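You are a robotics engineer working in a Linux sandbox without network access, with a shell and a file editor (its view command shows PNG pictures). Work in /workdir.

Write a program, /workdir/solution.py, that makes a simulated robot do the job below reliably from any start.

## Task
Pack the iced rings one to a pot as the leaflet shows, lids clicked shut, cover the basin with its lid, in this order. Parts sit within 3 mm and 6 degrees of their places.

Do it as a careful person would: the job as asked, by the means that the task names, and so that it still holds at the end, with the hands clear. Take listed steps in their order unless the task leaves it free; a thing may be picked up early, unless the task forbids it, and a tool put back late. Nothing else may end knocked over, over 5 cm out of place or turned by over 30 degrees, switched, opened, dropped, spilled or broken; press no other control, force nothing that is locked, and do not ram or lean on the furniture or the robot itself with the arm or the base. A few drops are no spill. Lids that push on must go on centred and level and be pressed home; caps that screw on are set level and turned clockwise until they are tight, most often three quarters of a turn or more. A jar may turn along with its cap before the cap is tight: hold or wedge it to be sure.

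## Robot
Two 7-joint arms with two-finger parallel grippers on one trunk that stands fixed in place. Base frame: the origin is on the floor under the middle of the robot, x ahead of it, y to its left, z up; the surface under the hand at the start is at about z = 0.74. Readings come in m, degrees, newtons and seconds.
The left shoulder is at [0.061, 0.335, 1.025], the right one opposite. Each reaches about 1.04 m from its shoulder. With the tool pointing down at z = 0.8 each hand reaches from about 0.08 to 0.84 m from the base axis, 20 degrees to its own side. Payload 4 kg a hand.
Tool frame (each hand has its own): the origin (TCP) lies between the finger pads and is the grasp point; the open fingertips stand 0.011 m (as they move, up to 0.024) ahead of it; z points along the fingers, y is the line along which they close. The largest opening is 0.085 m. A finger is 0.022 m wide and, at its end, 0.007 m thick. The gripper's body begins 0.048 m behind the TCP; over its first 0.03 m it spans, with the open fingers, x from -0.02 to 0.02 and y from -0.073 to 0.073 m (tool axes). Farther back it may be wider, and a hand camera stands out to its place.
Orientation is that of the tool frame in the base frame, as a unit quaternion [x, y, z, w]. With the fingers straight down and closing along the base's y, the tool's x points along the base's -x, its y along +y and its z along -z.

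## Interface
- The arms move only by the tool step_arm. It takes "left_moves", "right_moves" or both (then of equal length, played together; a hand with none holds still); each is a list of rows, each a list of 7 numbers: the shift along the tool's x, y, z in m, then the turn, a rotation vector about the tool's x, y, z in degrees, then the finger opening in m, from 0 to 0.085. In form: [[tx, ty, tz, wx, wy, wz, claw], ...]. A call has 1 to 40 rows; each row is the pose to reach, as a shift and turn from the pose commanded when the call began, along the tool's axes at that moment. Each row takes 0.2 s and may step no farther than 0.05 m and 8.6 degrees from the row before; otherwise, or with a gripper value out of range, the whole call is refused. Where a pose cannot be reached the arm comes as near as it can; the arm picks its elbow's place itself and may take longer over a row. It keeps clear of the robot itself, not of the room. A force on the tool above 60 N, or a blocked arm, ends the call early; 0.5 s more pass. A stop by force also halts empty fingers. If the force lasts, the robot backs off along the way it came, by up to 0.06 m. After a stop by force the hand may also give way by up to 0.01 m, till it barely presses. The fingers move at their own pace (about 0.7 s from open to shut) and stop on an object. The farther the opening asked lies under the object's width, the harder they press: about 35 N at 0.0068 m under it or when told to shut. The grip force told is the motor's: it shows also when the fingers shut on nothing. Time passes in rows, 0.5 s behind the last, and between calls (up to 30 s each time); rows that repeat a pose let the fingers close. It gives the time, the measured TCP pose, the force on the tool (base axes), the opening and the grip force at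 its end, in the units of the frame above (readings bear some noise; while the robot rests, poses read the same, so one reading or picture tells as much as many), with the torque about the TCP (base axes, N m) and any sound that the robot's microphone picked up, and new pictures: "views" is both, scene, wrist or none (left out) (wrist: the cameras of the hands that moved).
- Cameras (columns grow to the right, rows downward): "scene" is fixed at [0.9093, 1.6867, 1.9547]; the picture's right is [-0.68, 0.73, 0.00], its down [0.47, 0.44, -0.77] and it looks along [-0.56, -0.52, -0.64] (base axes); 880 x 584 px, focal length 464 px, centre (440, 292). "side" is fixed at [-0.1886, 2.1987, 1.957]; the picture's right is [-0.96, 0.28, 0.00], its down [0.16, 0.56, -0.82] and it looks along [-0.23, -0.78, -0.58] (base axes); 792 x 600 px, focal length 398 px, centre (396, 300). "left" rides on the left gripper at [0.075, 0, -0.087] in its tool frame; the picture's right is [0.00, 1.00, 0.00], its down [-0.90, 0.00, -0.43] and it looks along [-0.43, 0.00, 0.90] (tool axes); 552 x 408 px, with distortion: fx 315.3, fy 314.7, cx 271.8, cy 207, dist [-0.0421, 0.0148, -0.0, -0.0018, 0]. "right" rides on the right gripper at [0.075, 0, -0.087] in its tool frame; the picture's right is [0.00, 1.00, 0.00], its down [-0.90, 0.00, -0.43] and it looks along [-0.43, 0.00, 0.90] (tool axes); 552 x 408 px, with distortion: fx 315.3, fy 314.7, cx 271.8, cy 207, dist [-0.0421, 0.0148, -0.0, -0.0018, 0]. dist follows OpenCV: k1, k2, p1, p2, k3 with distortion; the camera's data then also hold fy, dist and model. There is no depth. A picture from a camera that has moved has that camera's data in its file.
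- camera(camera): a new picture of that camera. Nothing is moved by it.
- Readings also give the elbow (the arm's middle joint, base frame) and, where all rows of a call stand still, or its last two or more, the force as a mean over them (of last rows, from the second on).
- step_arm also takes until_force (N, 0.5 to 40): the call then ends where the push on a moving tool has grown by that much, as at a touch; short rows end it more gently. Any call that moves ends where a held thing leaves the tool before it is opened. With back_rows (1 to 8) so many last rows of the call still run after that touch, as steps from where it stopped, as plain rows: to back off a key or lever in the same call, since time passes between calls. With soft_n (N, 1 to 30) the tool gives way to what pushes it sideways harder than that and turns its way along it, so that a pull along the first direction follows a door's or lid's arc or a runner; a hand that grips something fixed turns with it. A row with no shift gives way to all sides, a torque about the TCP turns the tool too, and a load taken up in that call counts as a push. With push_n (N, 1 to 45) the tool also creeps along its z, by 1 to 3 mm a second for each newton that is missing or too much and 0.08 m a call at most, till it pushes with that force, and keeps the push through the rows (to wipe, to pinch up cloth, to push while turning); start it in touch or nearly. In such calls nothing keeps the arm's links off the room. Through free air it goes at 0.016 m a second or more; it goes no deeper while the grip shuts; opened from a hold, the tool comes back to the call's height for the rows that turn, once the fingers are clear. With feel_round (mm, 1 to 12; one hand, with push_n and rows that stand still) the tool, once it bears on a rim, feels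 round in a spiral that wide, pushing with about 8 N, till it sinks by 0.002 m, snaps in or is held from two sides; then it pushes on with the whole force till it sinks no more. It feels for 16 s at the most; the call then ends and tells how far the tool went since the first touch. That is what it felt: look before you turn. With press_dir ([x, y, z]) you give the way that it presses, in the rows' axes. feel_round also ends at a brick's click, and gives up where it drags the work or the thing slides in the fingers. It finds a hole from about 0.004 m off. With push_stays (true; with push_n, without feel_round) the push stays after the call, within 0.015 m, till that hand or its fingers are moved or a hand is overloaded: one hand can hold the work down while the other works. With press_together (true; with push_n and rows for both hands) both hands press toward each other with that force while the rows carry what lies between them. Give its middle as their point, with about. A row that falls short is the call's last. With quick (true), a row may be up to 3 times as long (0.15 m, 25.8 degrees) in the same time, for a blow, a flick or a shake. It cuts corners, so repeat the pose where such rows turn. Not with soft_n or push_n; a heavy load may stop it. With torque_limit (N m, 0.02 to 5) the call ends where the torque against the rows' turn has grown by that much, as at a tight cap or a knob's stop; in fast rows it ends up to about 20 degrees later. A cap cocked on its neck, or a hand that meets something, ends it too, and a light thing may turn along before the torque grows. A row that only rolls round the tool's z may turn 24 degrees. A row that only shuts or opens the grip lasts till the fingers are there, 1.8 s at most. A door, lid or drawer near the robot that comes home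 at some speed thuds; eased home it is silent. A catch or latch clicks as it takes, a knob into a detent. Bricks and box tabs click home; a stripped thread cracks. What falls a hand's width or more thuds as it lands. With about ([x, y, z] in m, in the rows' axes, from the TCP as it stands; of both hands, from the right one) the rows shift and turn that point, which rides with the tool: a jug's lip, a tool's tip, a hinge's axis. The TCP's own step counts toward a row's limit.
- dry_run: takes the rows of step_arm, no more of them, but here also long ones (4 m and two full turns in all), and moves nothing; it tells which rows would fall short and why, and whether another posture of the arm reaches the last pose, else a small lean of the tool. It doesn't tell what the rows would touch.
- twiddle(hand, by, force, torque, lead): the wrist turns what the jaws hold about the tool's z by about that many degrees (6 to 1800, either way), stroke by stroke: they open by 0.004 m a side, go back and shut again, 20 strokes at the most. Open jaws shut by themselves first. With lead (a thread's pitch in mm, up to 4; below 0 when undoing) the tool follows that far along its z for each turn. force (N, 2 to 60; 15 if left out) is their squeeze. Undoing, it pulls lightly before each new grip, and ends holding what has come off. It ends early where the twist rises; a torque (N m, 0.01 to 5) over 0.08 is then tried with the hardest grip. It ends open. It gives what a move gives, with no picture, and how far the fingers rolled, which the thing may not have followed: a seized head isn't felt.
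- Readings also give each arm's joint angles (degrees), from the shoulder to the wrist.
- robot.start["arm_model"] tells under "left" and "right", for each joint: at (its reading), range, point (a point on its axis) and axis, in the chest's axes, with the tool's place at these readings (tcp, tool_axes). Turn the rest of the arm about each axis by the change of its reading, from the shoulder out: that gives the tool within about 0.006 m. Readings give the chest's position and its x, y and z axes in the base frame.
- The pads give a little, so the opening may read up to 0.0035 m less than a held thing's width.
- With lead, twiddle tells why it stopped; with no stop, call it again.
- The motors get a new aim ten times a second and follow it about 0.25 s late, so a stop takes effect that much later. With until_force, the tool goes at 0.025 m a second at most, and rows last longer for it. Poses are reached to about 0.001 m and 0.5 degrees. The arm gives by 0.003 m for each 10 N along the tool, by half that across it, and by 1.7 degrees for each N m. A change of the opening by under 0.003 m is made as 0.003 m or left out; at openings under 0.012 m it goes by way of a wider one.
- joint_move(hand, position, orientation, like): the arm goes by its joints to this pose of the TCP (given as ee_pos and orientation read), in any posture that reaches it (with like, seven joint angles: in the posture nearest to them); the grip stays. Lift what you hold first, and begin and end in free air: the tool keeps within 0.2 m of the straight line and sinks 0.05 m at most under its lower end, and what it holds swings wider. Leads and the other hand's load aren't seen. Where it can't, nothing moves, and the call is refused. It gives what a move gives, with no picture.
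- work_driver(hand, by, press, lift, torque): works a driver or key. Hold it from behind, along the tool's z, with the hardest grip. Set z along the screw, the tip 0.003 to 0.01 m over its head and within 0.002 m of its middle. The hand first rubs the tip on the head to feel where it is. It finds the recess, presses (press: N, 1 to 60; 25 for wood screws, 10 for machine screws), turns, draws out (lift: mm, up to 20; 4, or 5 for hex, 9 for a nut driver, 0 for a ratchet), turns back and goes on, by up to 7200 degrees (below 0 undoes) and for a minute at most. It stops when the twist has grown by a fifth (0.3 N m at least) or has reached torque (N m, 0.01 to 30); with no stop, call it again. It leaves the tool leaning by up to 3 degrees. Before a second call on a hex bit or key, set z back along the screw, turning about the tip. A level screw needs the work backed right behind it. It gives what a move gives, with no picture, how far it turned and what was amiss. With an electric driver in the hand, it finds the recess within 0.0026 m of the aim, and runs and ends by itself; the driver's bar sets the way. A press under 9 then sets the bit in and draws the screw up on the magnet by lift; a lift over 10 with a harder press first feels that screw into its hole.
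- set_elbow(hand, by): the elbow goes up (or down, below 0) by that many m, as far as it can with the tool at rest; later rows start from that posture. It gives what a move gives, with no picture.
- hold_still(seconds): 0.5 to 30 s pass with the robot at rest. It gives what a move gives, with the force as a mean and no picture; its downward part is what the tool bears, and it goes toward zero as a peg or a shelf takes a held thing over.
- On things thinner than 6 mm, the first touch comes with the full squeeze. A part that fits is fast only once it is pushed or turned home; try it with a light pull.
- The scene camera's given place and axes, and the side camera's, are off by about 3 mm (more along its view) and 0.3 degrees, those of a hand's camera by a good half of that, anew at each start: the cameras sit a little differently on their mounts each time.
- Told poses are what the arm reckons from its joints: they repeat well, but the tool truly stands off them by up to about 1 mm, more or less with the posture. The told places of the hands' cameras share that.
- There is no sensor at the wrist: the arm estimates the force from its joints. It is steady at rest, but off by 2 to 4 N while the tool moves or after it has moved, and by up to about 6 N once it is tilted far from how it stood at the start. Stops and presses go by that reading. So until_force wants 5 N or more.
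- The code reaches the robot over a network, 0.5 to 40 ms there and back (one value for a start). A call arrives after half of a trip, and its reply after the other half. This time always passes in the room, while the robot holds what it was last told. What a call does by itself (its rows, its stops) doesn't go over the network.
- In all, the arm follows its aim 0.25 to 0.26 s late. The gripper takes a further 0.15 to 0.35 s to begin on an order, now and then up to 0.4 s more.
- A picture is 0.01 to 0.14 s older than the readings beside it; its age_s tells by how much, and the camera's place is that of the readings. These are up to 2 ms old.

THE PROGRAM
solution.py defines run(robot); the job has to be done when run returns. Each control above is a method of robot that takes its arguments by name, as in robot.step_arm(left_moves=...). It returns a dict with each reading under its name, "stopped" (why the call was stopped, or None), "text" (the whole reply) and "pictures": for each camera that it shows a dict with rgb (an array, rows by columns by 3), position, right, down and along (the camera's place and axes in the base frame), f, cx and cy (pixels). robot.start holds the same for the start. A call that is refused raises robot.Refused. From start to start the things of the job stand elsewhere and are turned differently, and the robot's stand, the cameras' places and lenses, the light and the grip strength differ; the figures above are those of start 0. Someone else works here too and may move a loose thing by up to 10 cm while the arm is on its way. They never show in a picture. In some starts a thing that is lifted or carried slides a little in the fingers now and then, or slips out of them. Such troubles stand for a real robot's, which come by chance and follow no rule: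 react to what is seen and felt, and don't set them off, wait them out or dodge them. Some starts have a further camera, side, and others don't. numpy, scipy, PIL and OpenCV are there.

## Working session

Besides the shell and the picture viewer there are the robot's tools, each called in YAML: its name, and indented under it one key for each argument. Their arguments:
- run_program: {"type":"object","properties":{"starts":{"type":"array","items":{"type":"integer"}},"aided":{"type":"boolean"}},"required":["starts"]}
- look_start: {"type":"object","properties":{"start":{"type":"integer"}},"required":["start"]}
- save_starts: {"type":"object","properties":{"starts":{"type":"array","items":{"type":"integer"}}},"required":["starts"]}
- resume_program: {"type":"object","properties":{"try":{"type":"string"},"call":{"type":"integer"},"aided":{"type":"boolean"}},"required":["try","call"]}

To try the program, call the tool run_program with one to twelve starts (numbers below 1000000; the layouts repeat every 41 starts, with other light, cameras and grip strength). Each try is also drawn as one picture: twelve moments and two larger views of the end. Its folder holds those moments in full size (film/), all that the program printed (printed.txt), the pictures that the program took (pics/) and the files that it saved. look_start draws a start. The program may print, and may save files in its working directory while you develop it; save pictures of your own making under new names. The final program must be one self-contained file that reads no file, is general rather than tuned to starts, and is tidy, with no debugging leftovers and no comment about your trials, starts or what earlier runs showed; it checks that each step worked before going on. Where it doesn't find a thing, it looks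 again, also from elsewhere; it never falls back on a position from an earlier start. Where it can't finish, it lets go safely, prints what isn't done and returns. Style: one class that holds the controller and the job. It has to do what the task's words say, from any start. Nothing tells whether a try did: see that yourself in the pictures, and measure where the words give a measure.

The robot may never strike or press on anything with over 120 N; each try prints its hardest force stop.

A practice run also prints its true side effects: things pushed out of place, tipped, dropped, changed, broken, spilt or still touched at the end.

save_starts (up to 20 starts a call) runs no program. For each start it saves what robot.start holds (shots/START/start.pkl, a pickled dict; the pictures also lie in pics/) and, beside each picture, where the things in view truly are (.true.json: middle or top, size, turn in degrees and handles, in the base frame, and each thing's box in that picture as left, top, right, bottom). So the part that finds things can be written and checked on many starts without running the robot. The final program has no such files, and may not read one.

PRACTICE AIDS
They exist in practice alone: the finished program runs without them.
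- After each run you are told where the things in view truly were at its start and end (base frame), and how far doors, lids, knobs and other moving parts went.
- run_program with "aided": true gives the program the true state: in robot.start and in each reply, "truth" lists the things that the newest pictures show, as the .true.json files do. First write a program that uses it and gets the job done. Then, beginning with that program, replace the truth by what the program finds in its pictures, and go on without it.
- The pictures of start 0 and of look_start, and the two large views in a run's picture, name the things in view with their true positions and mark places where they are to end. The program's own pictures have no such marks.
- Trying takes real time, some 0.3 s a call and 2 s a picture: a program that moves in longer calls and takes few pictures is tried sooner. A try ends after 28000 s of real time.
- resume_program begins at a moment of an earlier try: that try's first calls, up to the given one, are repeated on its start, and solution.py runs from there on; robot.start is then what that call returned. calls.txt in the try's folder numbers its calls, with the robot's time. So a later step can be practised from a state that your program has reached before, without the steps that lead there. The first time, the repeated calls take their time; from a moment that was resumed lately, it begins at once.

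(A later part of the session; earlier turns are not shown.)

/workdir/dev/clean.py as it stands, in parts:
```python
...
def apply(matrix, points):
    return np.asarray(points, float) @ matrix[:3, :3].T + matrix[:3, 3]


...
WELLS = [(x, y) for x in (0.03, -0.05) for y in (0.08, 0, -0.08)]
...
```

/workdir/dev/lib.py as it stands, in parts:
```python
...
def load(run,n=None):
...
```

```bash
cd /workdir && cat src/p3_vision.py src/p4_find.py
```

```text
    # ------------------------------------------------------------------ pictures

    def make_view(self, hand, picture):
        """The picture with its camera's pose and a mask of the pixels that the fingers leave free."""
        axes = np.array([picture["right"], picture["down"], picture["along"]], float).T
        told = nudged(np.eye(4), picture["position"], Rotation.from_matrix(axes).as_rotvec())
        view = SimpleNamespace(
            hand=hand, told=told, camera=told @ self.mount[hand], tool=self.tool(hand),
            image=cv2.GaussianBlur(picture["rgb"].astype(np.float32), (0, 0), 0.7),
            free=np.zeros(picture["rgb"].shape[:2], np.uint8),
            focal=np.array([picture["f"], picture.get("fy", picture["f"])]),
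            centre=np.array([picture["cx"], picture["cy"]]), lens=picture.get("dist", np.zeros(5)))
        view.free[3:-28, 3:-3] = 1
        return self.hiding(view, [apply(view.tool, part) for part in gripper(self.state[hand + "_width"])])

    @staticmethod
    def unmasked(view):
        return SimpleNamespace(**{**vars(view), "free": np.ones_like(view.free)})

    def hiding(self, view, bodies, margin=5):
        """The view without the pixels of these convex bodies."""
        free = view.free.copy()
        for points in bodies:
            hull = cv2.convexHull(self.project(view, points).clip(-3000, 3000).astype(np.int32))
            cv2.fillConvexPoly(free, hull, 0)
            cv2.polylines(free, [hull], True, 0, 2 * margin)
        return SimpleNamespace(**{**vars(view), "free": free})

    @staticmethod
    def body(kind, place):
        solid = kind.solids[0]
        outline = loop(*solid.half, solid.radius, solid.top, UP, foot=(0, -solid.top - kind.height), spacing=0.004)
        return apply(place, np.vstack(outline[:, :2]))

    @staticmethod
    def project(view, points, camera=None):
        camera = view.camera if camera is None else camera
        local = (points - camera[:3, 3]) @ camera[:3, :3]
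        depth = np.maximum(local[..., 2], 1e-3)
        x, y = (local[..., 0] / depth).clip(-3, 3), (local[..., 1] / depth).clip(-3, 3)
        k1, k2, p1, p2 = view.lens[:4]
        r = x * x + y * y
        gain = 1 + k1 * r + k2 * r * r
        bent = [x * gain + 2 * p1 * x * y + p2 * (r + 2 * x * x), y * gain + p1 * (r + 2 * y * y) + 2 * p2 * x * y]
        return np.stack(bent, -1) * view.focal + view.centre

    @staticmethod
    def sample(image, pixels):
        pixels = pixels.astype(np.float32)
        return cv2.remap(image, pixels[..., 0], pixels[..., 1], cv2.INTER_LINEAR)

    def edges(self, view, model, place, reach):
        """Seeks each of the model's edge points across its edge, within reach pixels."""
        points = apply(place, model.points)
        pixels = self.project(view, points)
        along = self.project(view, points + 1e-4 * model.tangents @ place[:3, :3].T) - pixels
        along /= norm(along, axis=1, keepdims=True) + 1e-12
        out = np.c_[-along[:, 1], along[:, 0]]
        feet = self.project(view, apply(place, model.feet))
        lower = (((feet - pixels) * out).sum(1) > 0)[:, None]
        pixels = np.where(lower, feet, pixels)
        steps = np.arange(-reach - 1.5, reach + 1.51, 0.5)
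        track = pixels[:, None] + steps[None, :, None] * out[:, None]
        profile = np.mean([self.sample(view.image, track + k * along[:, None]) for k in (-2, -1, 0, 1, 2)], 0)
        profile = np.einsum("nsc,nc->ns", profile, model.colours)
        fall = (profile[:, :-4] - profile[:, 4:]) / 2
        rows, best = np.arange(len(points)), fall[:, 1:-1].argmax(1) + 1
        before, peak, after = fall[rows, best - 1], fall[rows, best], fall[rows, best + 1]
        offset = steps[best + 2] + 0.25 * np.clip((before - after) / np.minimum(before - 2 * peak + after, -1e-6), -1, 1)
        shown = self.sample(view.free, pixels[None])[0] > 0
        found = shown & (peak > model.contrast) & (peak >= np.maximum(before, after))
        found &= self.sample(view.free, (pixels + offset[:, None] * out)[None])[0] > 0
        return SimpleNamespace(points=np.where(lower, model.feet, model.points), out=out, offset=offset,
                               pixels=pixels + offset[:, None] * out, shown=shown, found=found)

    def misfit(self, view, edges, place, camera=None):
        error = ((self.project(view, apply(place, edges.points), camera) - edges.pixels) * edges.out).sum(1)
        return error[edges.found]

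    def fit(self, view, model, place, free="xyw", reach=8):
        """Refines a pose along the free axes (x, y, z and turns u, v, w about them).

        Tells the share of the model's edge that shows, and the share of that which the picture bears out.
        """
        scale = np.array([axis in free for axis in "xyzuvw"]) * [1e-3, 1e-3, 1e-3, 1e-2, 1e-2, 1e-2]
        basis = np.diag(scale)[scale > 0]
        rough = model.rough * view.focal[0] / norm((place - view.camera)[:3, 3])

        def changed(values):
            return nudged(place, *np.split(values @ basis, 2))

        for width in [w for w in (24, 14, 8, 5) if w <= reach] + [3, 2]:
            edges = self.edges(view, model, place, width + rough)
            if edges.found.sum() >= 8:
                place = changed(least_squares(
                    lambda values: np.r_[self.misfit(view, edges, changed(values)), 0.1 * values],
                    np.zeros(len(basis)), loss="cauchy", f_scale=0.25 * width * model.slack + rough, max_nfev=20).x)
        edges = self.edges(view, model, place, 3 + rough)
        borne_out = edges.found & (np.abs(edges.offset) < model.slack + rough)
        support = min([borne_out[part & edges.shown].mean() for part in model.parts
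                       if edges.shown[part].sum() >= min(12, part.sum())], default=0.0)
        return SimpleNamespace(place=place, shown=edges.shown.mean(), support=support, good=support >= model.needs,
                               overall=borne_out.mean())

    def search(self, view, model, near, radius, yaws=(0,), count=1, blur=1.0):
        """The level poses within the radius at which the picture's edges match the model best."""
        cell, size = 0.0015, norm(model.points[:, :2], axis=1).max()
        half, margin = int((radius + size) / cell) + 2, int(size / cell) + 2
        xs = np.arange(-half, half + 1) * cell
        grid = np.stack([*np.meshgrid(xs, xs, indexing="ij"), np.zeros((len(xs),) * 2)], -1)
        pixels = self.project(view, grid + near[:3, 3] + np.median(model.points[:, 2]) * UP)
        plan = cv2.GaussianBlur(self.sample(view.image, pixels), (0, 0), blur)
        free = cv2.erode(self.sample(view.free, pixels), np.ones((5, 5), np.uint8))
        fields = []
        for colour in np.unique(model.colours, axis=0):
            slope = np.stack(np.gradient(plan @ colour.astype(np.float32)), -1)
            slope *= (free / np.sqrt((slope ** 2).sum(-1) + (model.contrast / blur) ** 2))[..., None]
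            fields.append(((model.colours == colour).all(1), slope.astype(np.float32)))
        scores = []
        for yaw in yaws:
            turn, score = pose(yaw=yaw)[:2, :2], 0
            for chosen, slope in fields:
                kernel = np.zeros((2 * margin + 1, 2 * margin + 1, 2), np.float32)
                cells = np.rint(model.points[chosen, :2] @ turn.T / cell).astype(int) + margin
                np.add.at(kernel, tuple(cells.T), -model.normals[chosen, :2] @ turn.T / len(model.points))
                score = score + cv2.matchTemplate(slope, kernel, cv2.TM_CCORR)
            scores.append(score)
        score, best_yaw = np.max(scores, 0), np.argmax(scores, 0)
        grid = grid[margin:-margin, margin:-margin]
        score[norm(grid, axis=-1) > radius] = -1
        places = []
        while len(places) < count and score.max() > 0.1:
            peak = np.unravel_index(score.argmax(), score.shape)
            places.append(pose(near[:3, 3] + grid[peak], yaws[best_yaw[peak]]))
            score[norm(grid - grid[peak], axis=-1) < min(size, 0.03)] = -1
        return places

    def outline(self, view, circles, poses):
        """For each pose (position, tilt and spin), a hoop's pixels and its normals there as complex numbers."""
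        turns = tilted(poses[:, 3:]).as_matrix().swapaxes(1, 2)
        points = poses[:, None, :3] + circles.points @ turns
        pixels = self.project(view, points) @ [1, 1j]
        out = 1j * (self.project(view, points + 1e-4 * circles.tangents @ turns) @ [1, 1j] - pixels)
        out *= np.sign((out.conj() * (pixels - pixels.mean(1, keepdims=True))).real) / (np.abs(out) + 1e-12)
        pixels += out * circles.tube * view.focal[0] / norm(points - view.camera[:3, 3], axis=-1)
        return np.stack([pixels.real, pixels.imag], -1), -np.sign(circles.tube) * out if circles.tube else out ** 2

    def unexplained(self, view, kind):
        """The directions of those edges in the view that no known thing accounts for.

        A ring and the sign are paler than what lies round them, a pot is amber, and a lid is a faint line on grey.
        """
        free, palest = view.free.copy(), view.image.min(2, keepdims=True)
        if kind.hoops[0].tube:
            image, grain = palest, 32
        elif kind is STRAY_KNOB:
            image, grain = view.image, 4
            free &= cv2.dilate((image[..., 2] > 1.5 * image[..., 0]).astype(np.uint8), np.ones((5, 5)))
        elif kind is POT:
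            image, grain = view.image, 8
            free &= cv2.dilate((image @ [1, 1, -2] > 0.5 * image.sum(2)).astype(np.uint8), np.ones((7, 7)))
        else:
            image, grain = view.image - cv2.GaussianBlur(view.image, (0, 0), 1), 0.5
            free &= cv2.dilate((palest > 0.55 * view.image).all(2).astype(np.uint8), np.ones((3, 3)))
        for thing in self.things:
            if thing.kind in {"ring": [RING], "sign": []}.get(kind.name, [POT, LID]):
                poses = np.r_[change(np.eye(4), thing.place)][None]
                lines = [self.outline(view, circles, poses)[0][0] for circles in thing.kind.hoops]
                cv2.polylines(free, [line.round().astype(np.int32) for line in lines], True, 0, 3)
        down, right = np.gradient(image, axis=(0, 1))
        slope, energy = right + 1j * down, (right ** 2 + down ** 2).sum(2)
        energy = np.maximum(energy, 0.5 * cv2.dilate(energy, np.ones((3, 3)))) + grain
        field = slope.sum(2) / np.sqrt(energy) if kind.hoops[0].tube else (slope ** 2).sum(2) / energy
        return np.stack([field.real, field.imag], -1) * free[..., None]

    def scan(self, views, kind, near):
        """The pose, at any height and tilt, in which a thing best fits the views' unexplained edges, and how well."""
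        fields, count = [self.unexplained(view, kind) for view in views], 160000

        def likeness(poses, fields):
            scores = []
            for view, field in zip(views, fields):
                pixels, normals = map(np.hstack, zip(*[self.outline(view, circles, poses) for circles in kind.hoops]))
                scores.append((self.sample(field, pixels) @ [1, 1j] * normals.conj()).real.mean(1))
            oddness = norm(np.c_[(poses[:, :2] - near[:2]) / 0.13, poses[:, 3:5] / 1.8], axis=1)
            return (np.mean(scores, 0) + np.min(scores, 0)) / (2 + oddness ** 2)

        tilts = np.radians(kind.steepest) * self.chance.random(count) ** 2 * np.exp(6.28j * self.chance.random(count))
        heights = TABLE + kind.height + self.chance.uniform(-0.001, 0.05, count)
        spins = self.chance.normal(np.pi * (np.arange(count) % 2), 0.5) * kind.spins
        poses = np.c_[self.chance.normal(near[:2], 0.035, (count, 2)), heights, tilts.real, tilts.imag, spins]
        for keep, blur in (1000, 3), (500, 2.2), (200, 1.5), (60, 1), (20, 0.7), (10, 0.5), (1, 0.5):
            blurred = [cv2.GaussianBlur(field, (0, 0), blur) for field in fields]
            scores = np.hstack([likeness(poses[at:at + 1000], blurred) for at in range(0, len(poses), 1000)])
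            poses = poses[np.argsort(-scores)]
            cells = np.round(poses / np.repeat([0.003, 0.3], 3) / blur)
            poses = poses[np.sort(np.unique(cells, axis=0, return_index=True)[1])[:keep]]
            steps = self.chance.normal(0, blur * np.array([7e-4, 7e-4, 7e-4, 0.06, 0.06, 0.03 * kind.spins]), (39, len(poses), 6))
            flipped = np.c_[poses[:, :3], poses[:, 3:] * (1 - np.pi / norm(poses[:, 3:], axis=1, keepdims=True))]
            if kind.spins:
                flipped = poses + [0, 0, 0, 0, 0, np.pi]
            poses = np.vstack([poses, *(poses + steps), *(flipped + steps)])
            poses = poses[norm(poses[:, 3:5], axis=1) <= np.radians(kind.steepest)]
        return nudged(np.eye(4), poses[0, :3], tilted(poses[0, 3:]).as_rotvec()), scores.max()

    # ------------------------------------------------------------------ finding things

    def add(self, kind, place, **traits):
        self.things.append(SimpleNamespace(**{"kind": kind, "place": place, "well": None, "icing": None, **traits}))
        return self.things[-1]

    def forget(self, things):
        self.things = [thing for thing in self.things if not any(thing is gone for gone in things)]

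    def loose(self, kind):
        return [thing for thing in self.things if thing.kind is kind and thing.well is None]

    def packed(self, kind, well):
        return next((thing for thing in self.things if thing.kind is kind and thing.well == well), None)

    def standing(self, kind, place):
        """The level pose that a thing of this kind has when it stands there."""
        floor = TABLE
        for base in (self.tray, self.basin, self.board):
            if base and base.kind is not kind:
                local, solid = apply(inv(base.place), place[:3, 3]), base.kind.solids[0]
                if (np.abs(local[:2]) < solid.half).all():
                    floor = base.place[2, 3] + base.kind.floor
        return pose([*place[:2, 3], floor + kind.height], yaw_of(place))

    def model_of(self, kind):
        if kind is not BOARD:
            return kind.model
        hollows = [edges for well, edges in zip(WELLS, WELL_EDGES) if not self.packed(POT, well)]
        hollows += [] if self.packed(SIGN, SLOT) else [SLOT_EDGES]
        return shape(*BOARD_EDGES, hints=hollows, contrast=2.5, needs=0.5, slack=2)

    def spot(self, view, kind, near, radius):
        """The pose of a large thing within the radius, if the view shows it."""
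        model = self.model_of(kind)
        for guess in self.search(view, model, near, radius, kind.yaws, count=3, blur=1.5):
            seen = self.fit(view, model, guess, "xyzw")
            error = seen.place[2, 3] - near[2, 3]
            if seen.good and seen.shown > 0.6 and abs(error) < 0.012:
                return nudged(seen.place, -error * UP)
        return None

    def find(self, kind, hand, near, radius=0.3):
        """Looks for a large thing from above, and again from other places till it shows."""
        for eye, x, y in ((hand, 0, 0), (hand, 0, 0.14), (hand, -0.12, 0), (OTHER[hand], 0, 0), (hand, 0.1, -0.06)):
            view = self.overlook(eye, np.array([near[0] + x, near[1] + y, TABLE]), 0.5)
            place = self.spot(view, kind, pose([*near[:2], TABLE + kind.height]), radius)
            if place is not None:
                return place
        raise RuntimeError(f"the {kind.name} is not to be seen")

    def shift(self, thing, place):
        """Notes a thing's new pose, and takes what is packed on the board along."""
        motion, thing.place = place @ inv(thing.place), place
        for one in self.things:
            if thing is self.board and one.well is not None:
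                one.place = motion @ one.place

    def unobstructed(self, view, target=None):
        """The view without the load and the things packed on the board, but for the target."""
        bodies = [self.body(thing.kind, thing.place) for thing in self.things
                  if thing.well is not None and thing is not target and thing.kind is not RING]
        if self.load:
            bodies.append(self.body(self.load.thing.kind, view.tool @ self.load.held))
        return self.hiding(view, bodies, margin=3)

    def still_there(self, view, thing):
        """Whether the view shows a large thing about where it was; notes its pose if so."""
        seen = self.fit(self.unobstructed(view), self.model_of(thing.kind), thing.place)
        if seen.good and apart(seen.place, thing.place) < 0.005:
            self.shift(thing, seen.place)
            return True
        return False

    def find_again(self, thing, hand):
        self.shift(thing, self.find(thing.kind, hand, thing.place[:3, 3], radius=0.15))

    def see_fingers(self, view):
        """The hand's pose as its own camera sees it, from the inner edges of the fingertips."""
        opening = self.state[view.hand + "_width"]
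        tips = [sides(loop(0.009, opening / 2, 0, -fingertip(opening), WOOD, spacing=0.001))[side] for side in (1, 3)]
        seen = self.fit(self.unmasked(view), shape(*tips, contrast=4, needs=0.6, slack=1.5), view.tool, "xyz", reach=14)
        if not seen.good:
            raise RuntimeError("the fingers are not to be seen")
        return seen.place

    def calibrate(self, hand):
        """Finds how the hand's camera sits on its mount, from three views of the board and one of the fingers."""
        model, outward = self.model_of(BOARD), 1 if hand == "left" else -1
        views, sightings = [], []
        for turn, pitch, distance in ((0, 28, 0.33), (-20, 45, 0.24), (38, 45, 0.26)):
            middle = self.board.place[:3, 3]
            view = self.overlook(hand, middle, distance, self.bearing(hand, middle) + outward * turn, pitch)
            place = self.spot(view, BOARD, self.board.place, 0.13)
            if place is None:
                self.find_again(self.board, hand)
                raise RuntimeError("the board is not where it was")
            self.shift(self.board, place)
            views.append(view)
            sightings.append(inv(view.camera) @ self.fit(view, model, place, "xyzuvw", reach=14).place)
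        close = self.travel(hand, pose(middle, self.bearing(hand, middle), 33), opening=0.045, look=True)
        fingers = inv(close.camera) @ self.see_fingers(close)

        def unknowns(values):
            return (nudged(np.eye(4), values[:3] * 1e-3, values[3:6] * 1e-3),
                    nudged(place, [*values[6:8] * 1e-3, 0], values[8] * 1e-3 * UP))

        def errors(values):
            mount, board = unknowns(values)
            changes = [change(board, view.told @ mount @ seen) for view, seen in zip(views, sightings)]
            return np.r_[values[:6] / [1.7, 1.7, 3, 5, 5, 5], (np.array(changes) / [[0.0007], [0.001]]).ravel(),
                         (inv(close.tool) @ close.told @ mount @ fingers)[1:3, 3] / [0.0003, 0.0015]]

        result = least_squares(errors, np.zeros(9))
        if np.abs(result.fun).max() > 6:
            raise RuntimeError("the views of the board disagree")
        self.mount[hand], board = unknowns(result.x)
        self.shift(self.board, board)

    def colour(self, view, place):
        """The colour of a ring or a knob, from the pixels that are not overexposed."""
        points = np.vstack([circle(radius, 0.004, UP, spacing=0.002) for radius in np.arange(0.007, 0.0165, 0.001)])
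        pixels = self.sample(view.image, self.project(view, apply(place, points[:, 0]))[None])[0]
        peak = pixels.max(1)
        red, green, blue = np.log(pixels[peak <= max(245, np.percentile(peak, 15))] + 1).T
        magenta = np.median(red + blue - 2 * green)
        warmth = np.median(red - blue)
        if abs(warmth) > 0.7:
            return "plain" if warmth > 0 else "blue"
        return "pink" if magenta > 0.12 else "green" if magenta < -0.1 else "white"

    def has_hole(self, view, place):
        """Whether what looks like a ring is darker in its middle, as the glaring floor of an empty pot is not."""
        def blue(*radii):
            points = np.vstack([circle(radius, 0.003, UP, spacing=0.001)[:, 0] for radius in radii])
            return self.sample(view.image, self.project(view, apply(place, points))[None])[..., 2]

        return np.percentile(blue(0.002, 0.003, 0.004, 0.005), 15) < 0.6 * np.percentile(blue(0.009, 0.011, 0.013), 25)

    def notice(self, view, kind, near, radius):
        """Brings the list of loose pots, lids or rings up to date with what the view shows within the radius."""
        known = [thing for thing in self.loose(kind) if apart(thing.place, near) < radius]
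        guesses = [thing.place for thing in known]
        guesses += self.search(view, kind.model, self.standing(kind, near), radius, count=10)
        size, found = kind.solids[0].radius, []
        for index, guess in enumerate(guesses):
            others = [thing for thing in self.things if thing.well is not None or thing.kind is POT is not kind]
            if any(apart(guess, thing.place) < 1.5 * size for thing in found + others):
                continue
            seen = self.fit(view, kind.model, self.standing(kind, guess), "xy")
            if seen.good and seen.shown > 0.6:
                thing = next((one for one in self.loose(kind) if apart(one.place, seen.place) < size), None)
                found.append(thing or self.add(kind, seen.place))
                found[-1].place = seen.place
                if kind is RING and seen.shown > 0.95:
                    found[-1].icing = self.colour(view, seen.place)
            elif index < len(known) and seen.shown > 0.9 and seen.support < 0.6 * kind.model.needs:
                self.forget([known[index]])
        return found

    def home(self, kind):
        """Where things of a kind are kept, and the hand on that side."""
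        return (self.basin, "left") if kind is RING else (self.tray, "right")

    def gather(self, kind, icing, count):
        """The loose things of a kind; looks where they are kept, and then round about, till so many are known."""
        home, hand = self.home(kind)
        for x, y in (0, 0), (-0.07, 0), (0.07, 0), (0, 0.12), (0, -0.12):
            if sum(thing.icing == icing for thing in self.loose(kind)) >= count:
                break
            if x == y == 0 and self.setbacks:
                self.find_again(home, hand)
            near = self.standing(kind, nudged(home.place @ pose((kind.kept, 0, 0)), (x, y, 0)))
            self.notice(self.overlook(hand, near[:3, 3], 0.27), kind, near, 0.17)
        return [thing for thing in self.loose(kind) if thing.icing == icing]

    def sight(self, hand, kind, point):
        """Scans three views of the point for a thing that is not accounted for."""
        bearing, outward = self.bearing(hand, point), 1 if hand == "left" else -1
        farther = 0.1 if kind is STRAY_KNOB else 0
        self.park()
        views = [self.overlook(hand, point, distance + farther, bearing + outward * turn, pitch)
                 for distance, turn, pitch in ((0.27, 0, 25), (0.19, 25, 45), (0.19, -20, 12))]
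        return self.scan(views, kind, point)

    def trace(self, kind, hand, home):
        """The pose of a stray thing, sought round where it was last seen and round its home."""
        shifts = [(0, 0, 0)] + [pose(yaw=angle)[:3, 0] * 0.09 for angle in range(0, 360, 60)]
        best, (most, sure) = None, kind.likeness
        for middle, shift in itertools.product((self.last_seen, home), shifts):
            point = np.array([*middle[:2, 3], TABLE + 0.025]) + shift
            if point[1] > self.rightmost:
                place, likeness = self.sight(hand, kind, point)
                if likeness > most and apart(place, pose(point)) > 0.02:
                    place, likeness = max((place, likeness), self.sight(hand, kind, place[:3, 3]), key=lambda x: x[1])
                if likeness > most:
                    best, most = place, likeness
            if most > sure:
                break
        self.park()
        return best
```

```bash
cd /workdir && cat dev/wrap.py dev/lib.py dev/ed.py dev/sl.sh dev/resume.py; ls runs | tail -60; df -h /workdir | tail -1; nproc
```

```text
# ---- development wrapper
import pickle, sys, time, traceback
_Plain = Packer
def _truth(s):
    t = s.get("truth") or []
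    return t["things"] if isinstance(t, dict) else t
class Packer(_Plain):
    def __init__(s, robot):
        s.logf = open("log.txt", "w"); s.nv = 0; s.cur = ""; s.t0 = time.time()
        super().__init__(robot)
        s.skip = None
        if "RESUME" in globals():
            import base64
            d = pickle.loads(base64.b64decode(RESUME)); s.skip = d["step"]; s.mount = d["mount"]; s.busy = d["busy"]
            s.rightmost = d["rightmost"]; s.opening = d["opening"]
            K = {k.name: k for k in (BOARD, TRAY, BASIN, COVER, SIGN, POT, LID, RING)}
            s.taken = [SimpleNamespace(kind=K[k], place=p) for k, p in d.get("taken", [])]
            for t in d["things"]:
                t = dict(t); t = s.add(K[t.pop("kind")], **t)
                for a, k in (("board", BOARD), ("tray", TRAY), ("basin", BASIN), ("cover", COVER)):
                    if t.kind is k: setattr(s, a, t)
    def snapshot(s, name):
        pickle.dump(dict(step=name, time=s.state["time_s"], mount=s.mount, busy=s.busy, rightmost=s.rightmost, opening=s.opening, taken=[(t.kind.name, t.place) for t in s.taken],
                         things=[{**vars(t), "kind": t.kind.name} for t in s.things]), open("s_" + name.replace(" ", "_") + ".pkl", "wb"))
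    def log(s, *a): print(*a, file=s.logf, flush=True)
    def who(s):
        f = sys._getframe(2); n = []
        while f and f.f_code.co_name not in ("persist", "work"):
            if f.f_code.co_name not in ("move", "play", "make_view", "fit", "wrapped"): n.append(f.f_code.co_name)
            f = f.f_back
        return ">".join(n[::-1])
    def persist(s, name, step):
        if s.skip not in (None, name): return True
        s.skip = None
        if name == globals().get("STOP"): s.skip = "nothing"; return True
        s.snapshot(name)
        s.cur = name; s.log("=====", name, round(time.time() - s.t0))
        def wrapped():
            try: step()
            except Exception as e:
                s.log("!!!!", repr(e))
                if not isinstance(e, RuntimeError): s.log(traceback.format_exc())
                raise
        return super().persist(name, wrapped)
    def play(s, hand, poses, **o):
        s.calls = getattr(s, "calls", 0) + 1
        try: super().play(hand, poses, **o)
        finally:
            d = s.state; T = s.tool(hand); sh, tu = change(poses[-1], T)
            extra = [l for l in d["text"].split("\n") if not l.startswith(("left_", "right_", "chest", "time_s", "pictures")) and "joints allow" not in l]
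            s.log(f"{d['time_s']:6.1f} {hand[0]} {s.who()} n{len(poses)} p", T[:3, 3].round(4), f"y{yaw_of(T):.0f} pi{np.degrees(np.arcsin(T[2,0])):.0f} e", (sh * 1e3).round(1), f"{np.degrees(norm(tu)):.1f} F", d[hand + "_contact_force"], "w", d[hand + "_width"], d[hand + "_finger_force"], "q", np.round(d[hand + "_joint angles"]).astype(int), "ey", round(d[hand + "_elbow"][1], 2), str(extra)[:200] if extra else "")
    def unfold(s, hand, posture):
        q = np.round(s.state[hand + "_joint angles"]).astype(int); t = s.state["time_s"]; super().unfold(hand, posture); d = s.state
        s.log(f"   unfold {hand}", q, np.round(d[hand + "_joint angles"]).astype(int), f"{d['time_s']-t:.1f}", d["stopped"])
    def make_view(s, hand, picture):
        v = super().make_view(hand, picture); s.nv += 1; v.n = s.nv; v.truth = _truth(s.state)
        keep = {k: x for k, x in s.state.items() if k != "pictures"}
        pic = dict(picture); pic["rgb"] = cv2.imencode(".png", picture["rgb"], [cv2.IMWRITE_PNG_COMPRESSION, 1])[1]
        pickle.dump(dict(state=keep, hand=hand, picture=pic, mount=s.mount, step=s.cur, who=s.who(),
                         load=s.load and (s.load.thing.kind.name, s.load.held),
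                         things=[(t.kind.name, t.place, t.well, t.icing) for t in s.things]), open(f"v{s.nv:03d}.pkl", "wb"))
        s.log(f"   view {s.nv}")
        return v
    def fit(s, view, model, place, free="xyw", reach=8):
        r = super().fit(view, model, place, free, reach)
        names = {id(v): k for k, v in globals().items()}; names.update({id(v.model): k for k, v in globals().items() if hasattr(v, "model")})
        nm = names.get(id(model), "BOARD"); who = s.who().split(">")[-1]
        tn = {"EMP": "biscuit pot", "POT": "biscuit pot", "RIN": "iced ring", "LID": "pot lid", "SIG": "flavour sign", "BOA": "filling board", "COV": "wide blue lid", "KNO": "wide blue lid", "BAS": "shallow blue basin"}.get(nm[:3])
        c = [t for t in getattr(view, "truth", []) if t["name"] == tn]; err = ""
        if c:
            t = min(c, key=lambda t: norm(np.array(t["centre"][:2]) - r.place[:2, 3]))
            if norm(r.place[:2, 3] - t['centre'][:2]) < .02: err = f"err {((r.place[:2, 3] - t['centre'][:2]) * 1e3).round(1)} top {t['foot_top_z'][1]} tilt {t['tilt']}"
        if who not in ("notice", "<listcomp>", "see_sign", "retrieve_cover") or (who == "notice" and (r.good or r.support > .4)):
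            s.log(f"     fit {nm} {who} {'ok' if r.good else 'NO'} sup {r.support:.2f} sh {r.shown:.2f}", r.place[:3, 3].round(4), f"y{yaw_of(r.place):.1f} d", ((r.place - place)[:3, 3] * 1e3).round(1), err)
        return r
    def scan(s, views, kind, near):
        t0 = time.time(); T, sc = super().scan(views, kind, near); c = apply(T, [0, 0, {"pot": -.0125, "lid": -.008}.get(kind.name, 0)]); err = ""
        tr = [t for v in views for t in v.truth if t["name"] == {"pot": "biscuit pot", "ring": "iced ring", "lid": "pot lid", "sign": "flavour sign", "knob": "wide blue lid"}[kind.name]]
        if tr:
            t = min(tr, key=lambda t: norm(c - t["centre"])); err = f"err {((c - t['centre']) * 1e3).round()} true tilt {t['tilt']}"
        s.log(f"   SCAN {views[0].n} {kind.name} {sc:.2f}", c.round(3), f"tilt {np.degrees(np.arccos(T[2,2])):.0f} off {norm(c[:2]-near[:2])*1e3:.0f}", err, f"t {time.time()-t0:.0f}")
        return T, sc
    def see_sign(s, view):
        a = view.tool @ s.load.held; super().see_sign(view); s.log("     see_sign", *[x.round(4) for x in change(a, view.tool @ s.load.held)])
    def plan(s, things, goal, usual):
        t = time.time(); p = super().plan(things, goal, usual); T = p.place @ p.grip
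        s.log(f"   plan {p.hand} {p.thing.kind.name}", p.place[:2, 3].round(3), f"yaw {yaw_of(T):.0f} pitch {np.degrees(np.arcsin(T[2,0])):.0f} clear {s.clearance([T], p.thing.kind.gap, p.thing)[0]*1e3:.1f} tilt {np.degrees(np.arccos(min(1, p.place[2,2]))):.0f} spin {yaw_of(p.place):.0f} z {p.place[2,3]:.3f} t {time.time()-t:.1f}")
        return p
np.set_printoptions(suppress=True, linewidth=200)
import sys,glob,pickle,time,re,os
import numpy as np, cv2
np.set_printoptions(suppress=True,precision=4,linewidth=170)
exec(''.join(open('/workdir/src/'+f).read() for f in sorted(os.listdir('/workdir/src')) if f.endswith('.py')))
KINDS={k.name:k for k in (BOARD,TRAY,BASIN,COVER,SIGN,POT,LID,RING)}
def rundir(r):
    return r if r.startswith('/') else '/workdir/runs/'+r.replace('runs/','')
def load(run,n=None):
    f=run if n is None else f'{rundir(run)}/v{n:03d}.pkl'
    d=pickle.load(open(f,'rb')); pic=d['picture']; pic['rgb']=cv2.imdecode(pic['rgb'],1)
    P=Packer(SimpleNamespace(start=d['state'])); P.mount=d['mount']
    for nm,pl,we,ic in d['things']:
        t=P.add(KINDS[nm],pl,well=we,icing=ic)
        for a,k in(('board',BOARD),('tray',TRAY),('basin',BASIN),('cover',COVER)):
            if t.kind is k: setattr(P,a,t)
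    if d['load']: P.load=SimpleNamespace(thing=SimpleNamespace(kind=KINDS[d['load'][0]]),held=d['load'][1],hand=d['hand'])
    w=P.make_view(d['hand'],pic); w.rgb=pic['rgb']; t=d['state'].get('truth') or []; w.truth=t['things'] if isinstance(t,dict) else t
    w.name=f.split('start')[1].replace('.pkl','')+' '+d['step']; w.who=d['who']; w.step=d['step']; w.d=d
    return P,w
def views(pat,who='',step=''):
    for run in sorted(glob.glob(rundir(pat))):
        cur='';last=''
        for l in open(run+'/log.txt'):
            if l.startswith('====='): cur=l
            elif l.startswith('   view'):
                if re.search(who,last) and re.search(step,cur): yield load(run,int(l.split()[1]))
            elif re.match(r'\s*\d+\.\d [lr] ',l): last=l.split()[2]
def draw(P,w,items,mask=True):
    im=w.rgb.copy()
    if mask:
        c=cv2.findContours(w.free,cv2.RETR_LIST,cv2.CHAIN_APPROX_NONE)[0]; cv2.drawContours(im,c,-1,(255,0,255),1)
    for m,T in items:
        e=P.edges(w,m,T,3); Q=P.project(w,apply(T,e.points))
        for p,s,f,o in zip(Q,e.shown,e.found,e.offset):
            if s: cv2.circle(im,(int(round(p[0])),int(round(p[1]))),1,(0,255,0) if f and abs(o)<m.slack else (255,0,0),-1)
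    cv2.putText(im,w.name,(5,20),0,0.6,(255,0,0),2)
    return im
def crop(P,w,im,pt,size=(184,136),k=3):
    p=P.project(w,np.array([pt]))[0]; im=cv2.resize(cv2.getRectSubPix(im,size,tuple(map(float,p))),None,fx=k,fy=k,interpolation=cv2.INTER_CUBIC)
    cv2.putText(im,w.name,(5,20),0,0.6,(255,0,0),2); return im
def sheet(ims,out='/workdir/v/a.png',cols=4):
    ims=list(ims); cols=min(cols,len(ims))
    while len(ims)%cols: ims.append(ims[0]*0)
    cv2.imwrite(out,np.vstack([np.hstack(ims[i:i+cols]) for i in range(0,len(ims),cols)])[:,:,::-1])
def near(w,name,p):
    t=[x for x in w.truth if x['name']==name]
    return min(t,key=lambda x:np.linalg.norm(np.array(x['centre'][:2])-p[:2])) if t else None
def old(run,n):
    d=pickle.load(open(f'{run}/{n}.pkl','rb')); P=Packer(SimpleNamespace(start=d))
    M=pickle.load(open('/workdir/dev/mounts.pkl','rb'))
    if run in M: P.mount=M[run]
    h=[k for k in d['pictures'] if k in('left','right')][0]
    w=P.make_view(h,d['pictures'][h]); w.rgb=d['pictures'][h]['rgb']; t=d.get('truth',[]); w.truth=t['things'] if isinstance(t,dict) else t; w.name=run[-2:]+n
    return P,w
OLD=sorted(glob.glob('/workdir/runs/010_*'))
def offsets(P,w,m,T,reach=3):
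    e=P.edges(w,m,T,reach); depth=(apply(inv(w.camera),T[:3,3]))[2]; k=depth/w.focal[0]*1e3; out=[]
    for p in m.parts:
        s=p&e.shown; f=s&e.found&(np.abs(e.offset)<2)
        out+=[f.sum()/max(1,s.sum()),np.median(e.offset[f])*k if f.any() else np.nan,np.std(e.offset[f])*k if f.any() else np.nan]
    return out
def sub(f,*pairs):
    p='/workdir/src/'+f; s=open(p).read()
    for a,b in zip(pairs[::2],pairs[1::2]):
        assert s.count(a)==1,(s.count(a),a); s=s.replace(a,b)
    open(p,'w').write(s)
def method(f,name,text):
    import re
    p='/workdir/src/'+f; s=open(p).read()
    m=re.search(r'(    @staticmethod\n)?    def '+name+r'\(.*?\n(?=\n    (def |@|# ---)|\n\ndef |\n?\Z)',s,re.S); assert m,name
    s=s[:m.start()]+text.strip('\n')+'\n'+s[m.end():] if text.strip() else s[:m.start()]+s[m.end()+1:]
    open(p,'w').write(s)
#!/bin/bash
# sl.sh run [grep] : short log with joints
grep -vE "^   view|notice" /workdir/runs/$1/log.txt | grep -E "${2:-.}" | sed -E "s/\['stops so far: [0-9]+'\]//; s/ +/ /g; s/again>//; s/set_[a-z]+>//; s/ e \[[^]]*\] [0-9.]*//" | cut -c1-${W:-200}
import sys,pickle,base64,os,re
run,step=sys.argv[1:3]; d=pickle.load(open(f'/workdir/runs/{run}/s_{step}.pkl','rb'))
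open('/workdir/dev/x_res.py','w').write(f'\nRESUME={base64.b64encode(pickle.dumps(d)).decode()!r}\n'+(f'STOP={sys.argv[3].replace("_"," ")!r}\n' if len(sys.argv)>3 else '')+(open(os.environ['X']).read() if 'X' in os.environ else ''))
os.system('/workdir/build.sh dev/x_res.py')
print([l.strip() for l in open(f'/workdir/runs/{run}/calls.txt') if abs(float(l.split()[1])-d['time'])<.15])
022_start14
022_start15
022_start16
022_start17
022_start18
022_start19
022_start20
022_start21
022_start22
023_start24
023_start25
023_start26
023_start27
023_start28
023_start29
024_start30
024_start31
024_start32
024_start33
024_start34
024_start35
025_start36
025_start37
025_start38
025_start39
025_start54
025_start55
025_start56
025_start57
025_start58
025_start59
025_start60
025_start61
026_start32
026_start36
026_start54
026_start55
026_start56
026_start57
026_start59
026_start61
027_start32
027_start36
027_start57
027_start61
028_start38
029_start38
030_start38
031_start38
032_start38
033_start38
034_start36
035_start42
035_start43
035_start44
035_start45
035_start46
035_start47
036_start44
037_start44
/dev/vda        252G  9.9G   72G  13% /
2
```

```bash
cd /workdir && cat > dev/t_ring2.py <<'EOF'
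exec(open('/workdir/dev/lib.py').read())
run='/workdir/runs/'+sys.argv[1]; i=int(sys.argv[2]); last=None
for f in sorted(glob.glob(run+'/v*.pkl')):
    d=pickle.load(open(f,'rb')); t=d['state'].get('truth') or []; t=t['things'] if isinstance(t,dict) else t
    if not d['step'].startswith(('fill','shut','set the','cover')): continue
    b=[pl for nm,pl,we,ic in d['things'] if nm=='board'][0]
    c=apply(b,(*WELLS[i],0))[:2]
    row=[]
    for nm in ('iced ring','biscuit pot','pot lid','filling board'):
        r=[x for x in t if x['name']==nm and (norm(x['centre'][:2]-c)<.01 or nm[0]=='f')]
        row.append((tuple(r[0]['centre']),r[0]['tilt']) if r else None)
    if row[0] and row!=last: print(f[-8:-4],d['step'],d['who'][-30:],c.round(4),row); last=row
EOF
python3 dev/t_ring2.py 035_start45 3; echo; python3 dev/t_ring2.py 035_start42 3; echo;  python3 dev/t_ring2.py 024_start35 3; python3 dev/t_ring.py '02[1-4]*'
```

```text
v124 fill pot 4 ring>bring>carry>line_up>lower [0.6186 0.0057] [((0.619, 0.005, 0.785), 0), ((0.62, 0.005, 0.759), 0), None, ((0.673, -0.073, 0.748), 0)]
v125 fill pot 4 set_ring>bring>release>rise [0.6189 0.0057] [((0.619, 0.004, 0.758), 0), ((0.62, 0.005, 0.759), 0), None, ((0.673, -0.073, 0.748), 0)]
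v220 fill pot 2 >bring>inspect>overlook>travel [0.6188 0.0062] [((0.622, 0.0, 0.773), 0), ((0.62, 0.004, 0.759), 0), None, ((0.673, -0.073, 0.748), 0)]
v233 fill pot 2 retrieve>put_back>release>rise [0.6194 0.0052] [((0.618, 0.004, 0.758), 0), ((0.62, 0.005, 0.759), 0), None, ((0.673, -0.073, 0.748), 0)]
v314 shut pot 4 _lid>bring>carry>line_up>lower [0.6189 0.0051] [((0.618, 0.004, 0.758), 0), ((0.62, 0.005, 0.759), 0), ((0.62, 0.005, 0.788), 1), ((0.673, -0.073, 0.748), 0)]
v315 shut pot 4 set_lid>bring>release>rise [0.6191 0.0051] [((0.618, 0.005, 0.758), 0), ((0.62, 0.006, 0.759), 0), ((0.621, 0.006, 0.775), 0), ((0.673, -0.073, 0.748), 0)]
v316 shut pot 4 set_lid>press [0.6191 0.0051] [((0.617, 0.004, 0.758), 0), ((0.62, 0.005, 0.759), 0), ((0.62, 0.005, 0.774), 0), ((0.673, -0.073, 0.748), 0)]

v084 fill pot 4 ring>bring>carry>line_up>lower [0.6756 0.1423] [((0.676, 0.141, 0.786), 1), ((0.676, 0.141, 0.759), 0), None, ((0.723, 0.061, 0.748), 0)]
v085 fill pot 4 set_ring>bring>release>rise [0.6755 0.1423] [((0.673, 0.139, 0.758), 0), ((0.676, 0.141, 0.759), 0), None, ((0.723, 0.061, 0.748), 0)]
v086 fill pot 4 set_ring>drag [0.6755 0.1423] [((0.675, 0.141, 0.758), 0), ((0.676, 0.142, 0.759), 0), None, ((0.723, 0.061, 0.748), 0)]
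v087 fill pot 4 set_ring>drag [0.6755 0.1423] [((0.674, 0.143, 0.758), 0), ((0.676, 0.143, 0.759), 0), None, ((0.723, 0.061, 0.748), 0)]
v107 fill pot 1 >bring>inspect>overlook>travel [0.6749 0.1424] [((0.674, 0.143, 0.758), 0), ((0.675, 0.143, 0.759), 0), None, ((0.723, 0.061, 0.748), 0)]
v174 fill pot 3 >bring>inspect>overlook>travel [0.6752 0.1424] [((0.674, 0.142, 0.758), 0), ((0.675, 0.142, 0.759), 0), None, ((0.723, 0.061, 0.748), 0)]
v278 fill pot 3 retrieve>put_back>release>rise [0.6752 0.1421] [((0.674, 0.143, 0.758), 0), ((0.676, 0.142, 0.759), 0), None, ((0.724, 0.061, 0.748), 0)]
v321 shut pot 4 set_lid>press [0.6757 0.1422] [((0.673, 0.143, 0.758), 0), ((0.676, 0.142, 0.759), 0), None, ((0.724, 0.061, 0.748), 0)]

v048 fill pot 4 >bring>inspect>overlook>travel [0.6755 0.1219] [((0.674, 0.119, 0.758), 0), ((0.677, 0.121, 0.759), 0), None, ((0.723, 0.039, 0.748), 0)]
v049 fill pot 4 set_ring>drag [0.6773 0.1219] [((0.676, 0.12, 0.758), 0), ((0.678, 0.122, 0.759), 0), None, ((0.723, 0.039, 0.748), 0)]
v186 shut pot 4 _lid>bring>carry>line_up>lower [0.6774 0.1215] [((0.676, 0.12, 0.758), 0), ((0.678, 0.122, 0.759), 0), ((0.677, 0.122, 0.787), 1), ((0.723, 0.039, 0.748), 0)]
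v187 shut pot 4 set_lid>bring>release>rise [0.6775 0.1218] [((0.676, 0.12, 0.758), 0), ((0.678, 0.122, 0.759), 0), ((0.678, 0.122, 0.775), 0), ((0.723, 0.039, 0.748), 0)]
v189 shut pot 4 set_lid>press [0.6775 0.1218] [((0.676, 0.12, 0.758), 0), ((0.678, 0.122, 0.759), 0), ((0.678, 0.122, 0.774), 0), ((0.723, 0.039, 0.748), 0)]
021_start10 1.0/1.0/0.0  1.0/1.0/0.0  1.4/1.4/0.0  1.4/2.2/1.0  1.0/0.0/1.0  2.0/2.2/1.0
021_start11 1.0/1.4/1.0  1.0/1.4/1.0  1.0/2.0/1.0  1.0/1.0/0.0  1.4/2.2/1.0  2.2/2.8/1.0
021_start12 2.0/2.2/0.2  2.0/2.2/1.0  1.0/0.9/1.5  1.0/0.3/0.8  1.0/0.3/1.3  1.0/0.7/0.4
021_start23 
/021_start4 0.0/0.2/0.2  1.4/2.0/1.4  0.0/1.5/1.5  1.4/0.3/1.7  2.8/3.4/0.7  1.4/0.4/1.4
/021_start9 1.0/1.0/1.4  1.4/1.4/0.0  1.4/1.4/0.0  1.0/1.0/0.0  0.0/0.0/0.0  1.4/1.4/0.0
022_start13 
022_start14 
022_start15 
022_start16 
022_start17 
022_start18 
022_start19 
022_start20 
022_start21 
022_start22 1.0/1.4/1.0^1  2.2/2.2/0.0
023_start24 
023_start25 1.0/2.2/1.6^180  2.0/1.8/1.1  1.4/2.5/1.6  2.0/2.8/1.1  2.2/1.1/1.3  1.0/0.4/1.0
023_start26 
023_start27 
023_start28 
023_start29 
024_start30 0.0/0.6/0.6  2.0/1.8/1.1  0.0/0.8/0.8  1.4/1.2/0.6  1.0/1.1/0.1  1.4/1.6/1.3^180
024_start31 3.0/4.2/1.3  2.2/2.4/1.1  1.4/1.3/0.5  1.4/2.0/0.6  1.4/0.6/1.9^180  1.0/2.7/2.1
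024_start32 0.0/0.8/0.8  1.0/0.5/0.5  0.0/0.6/0.6  1.0/1.4/0.4  1.4/2.4/1.1  3.0/2.2/1.0
024_start33 1.0/2.2/1.3^180  0.0/0.9/0.9  1.4/1.8/1.7  1.4/1.6/0.6  2.2/2.6/0.5  0.0/0.8/0.8
024_start34 1.4/1.0/1.0  2.0/2.2/1.0  0.0/1.0/1.0  1.4/1.0/1.0  1.4/2.2/1.0  0.0/1.0/1.0
024_start35 1.4/1.1/0.4^180  1.0/1.1/0.4  0.0/0.9/0.9  2.8/2.0/0.9  1.0/1.0/0.4^180  1.0/1.5/0.9
{'name': 'filling board', 'centre': [0.723, 0.039, 0.748], 'size': [0.25, 0.184, 0.017], 'yaw': -93.0, 'tilt': 0, 'foot_top_z': [0.74, 0.757]}
```

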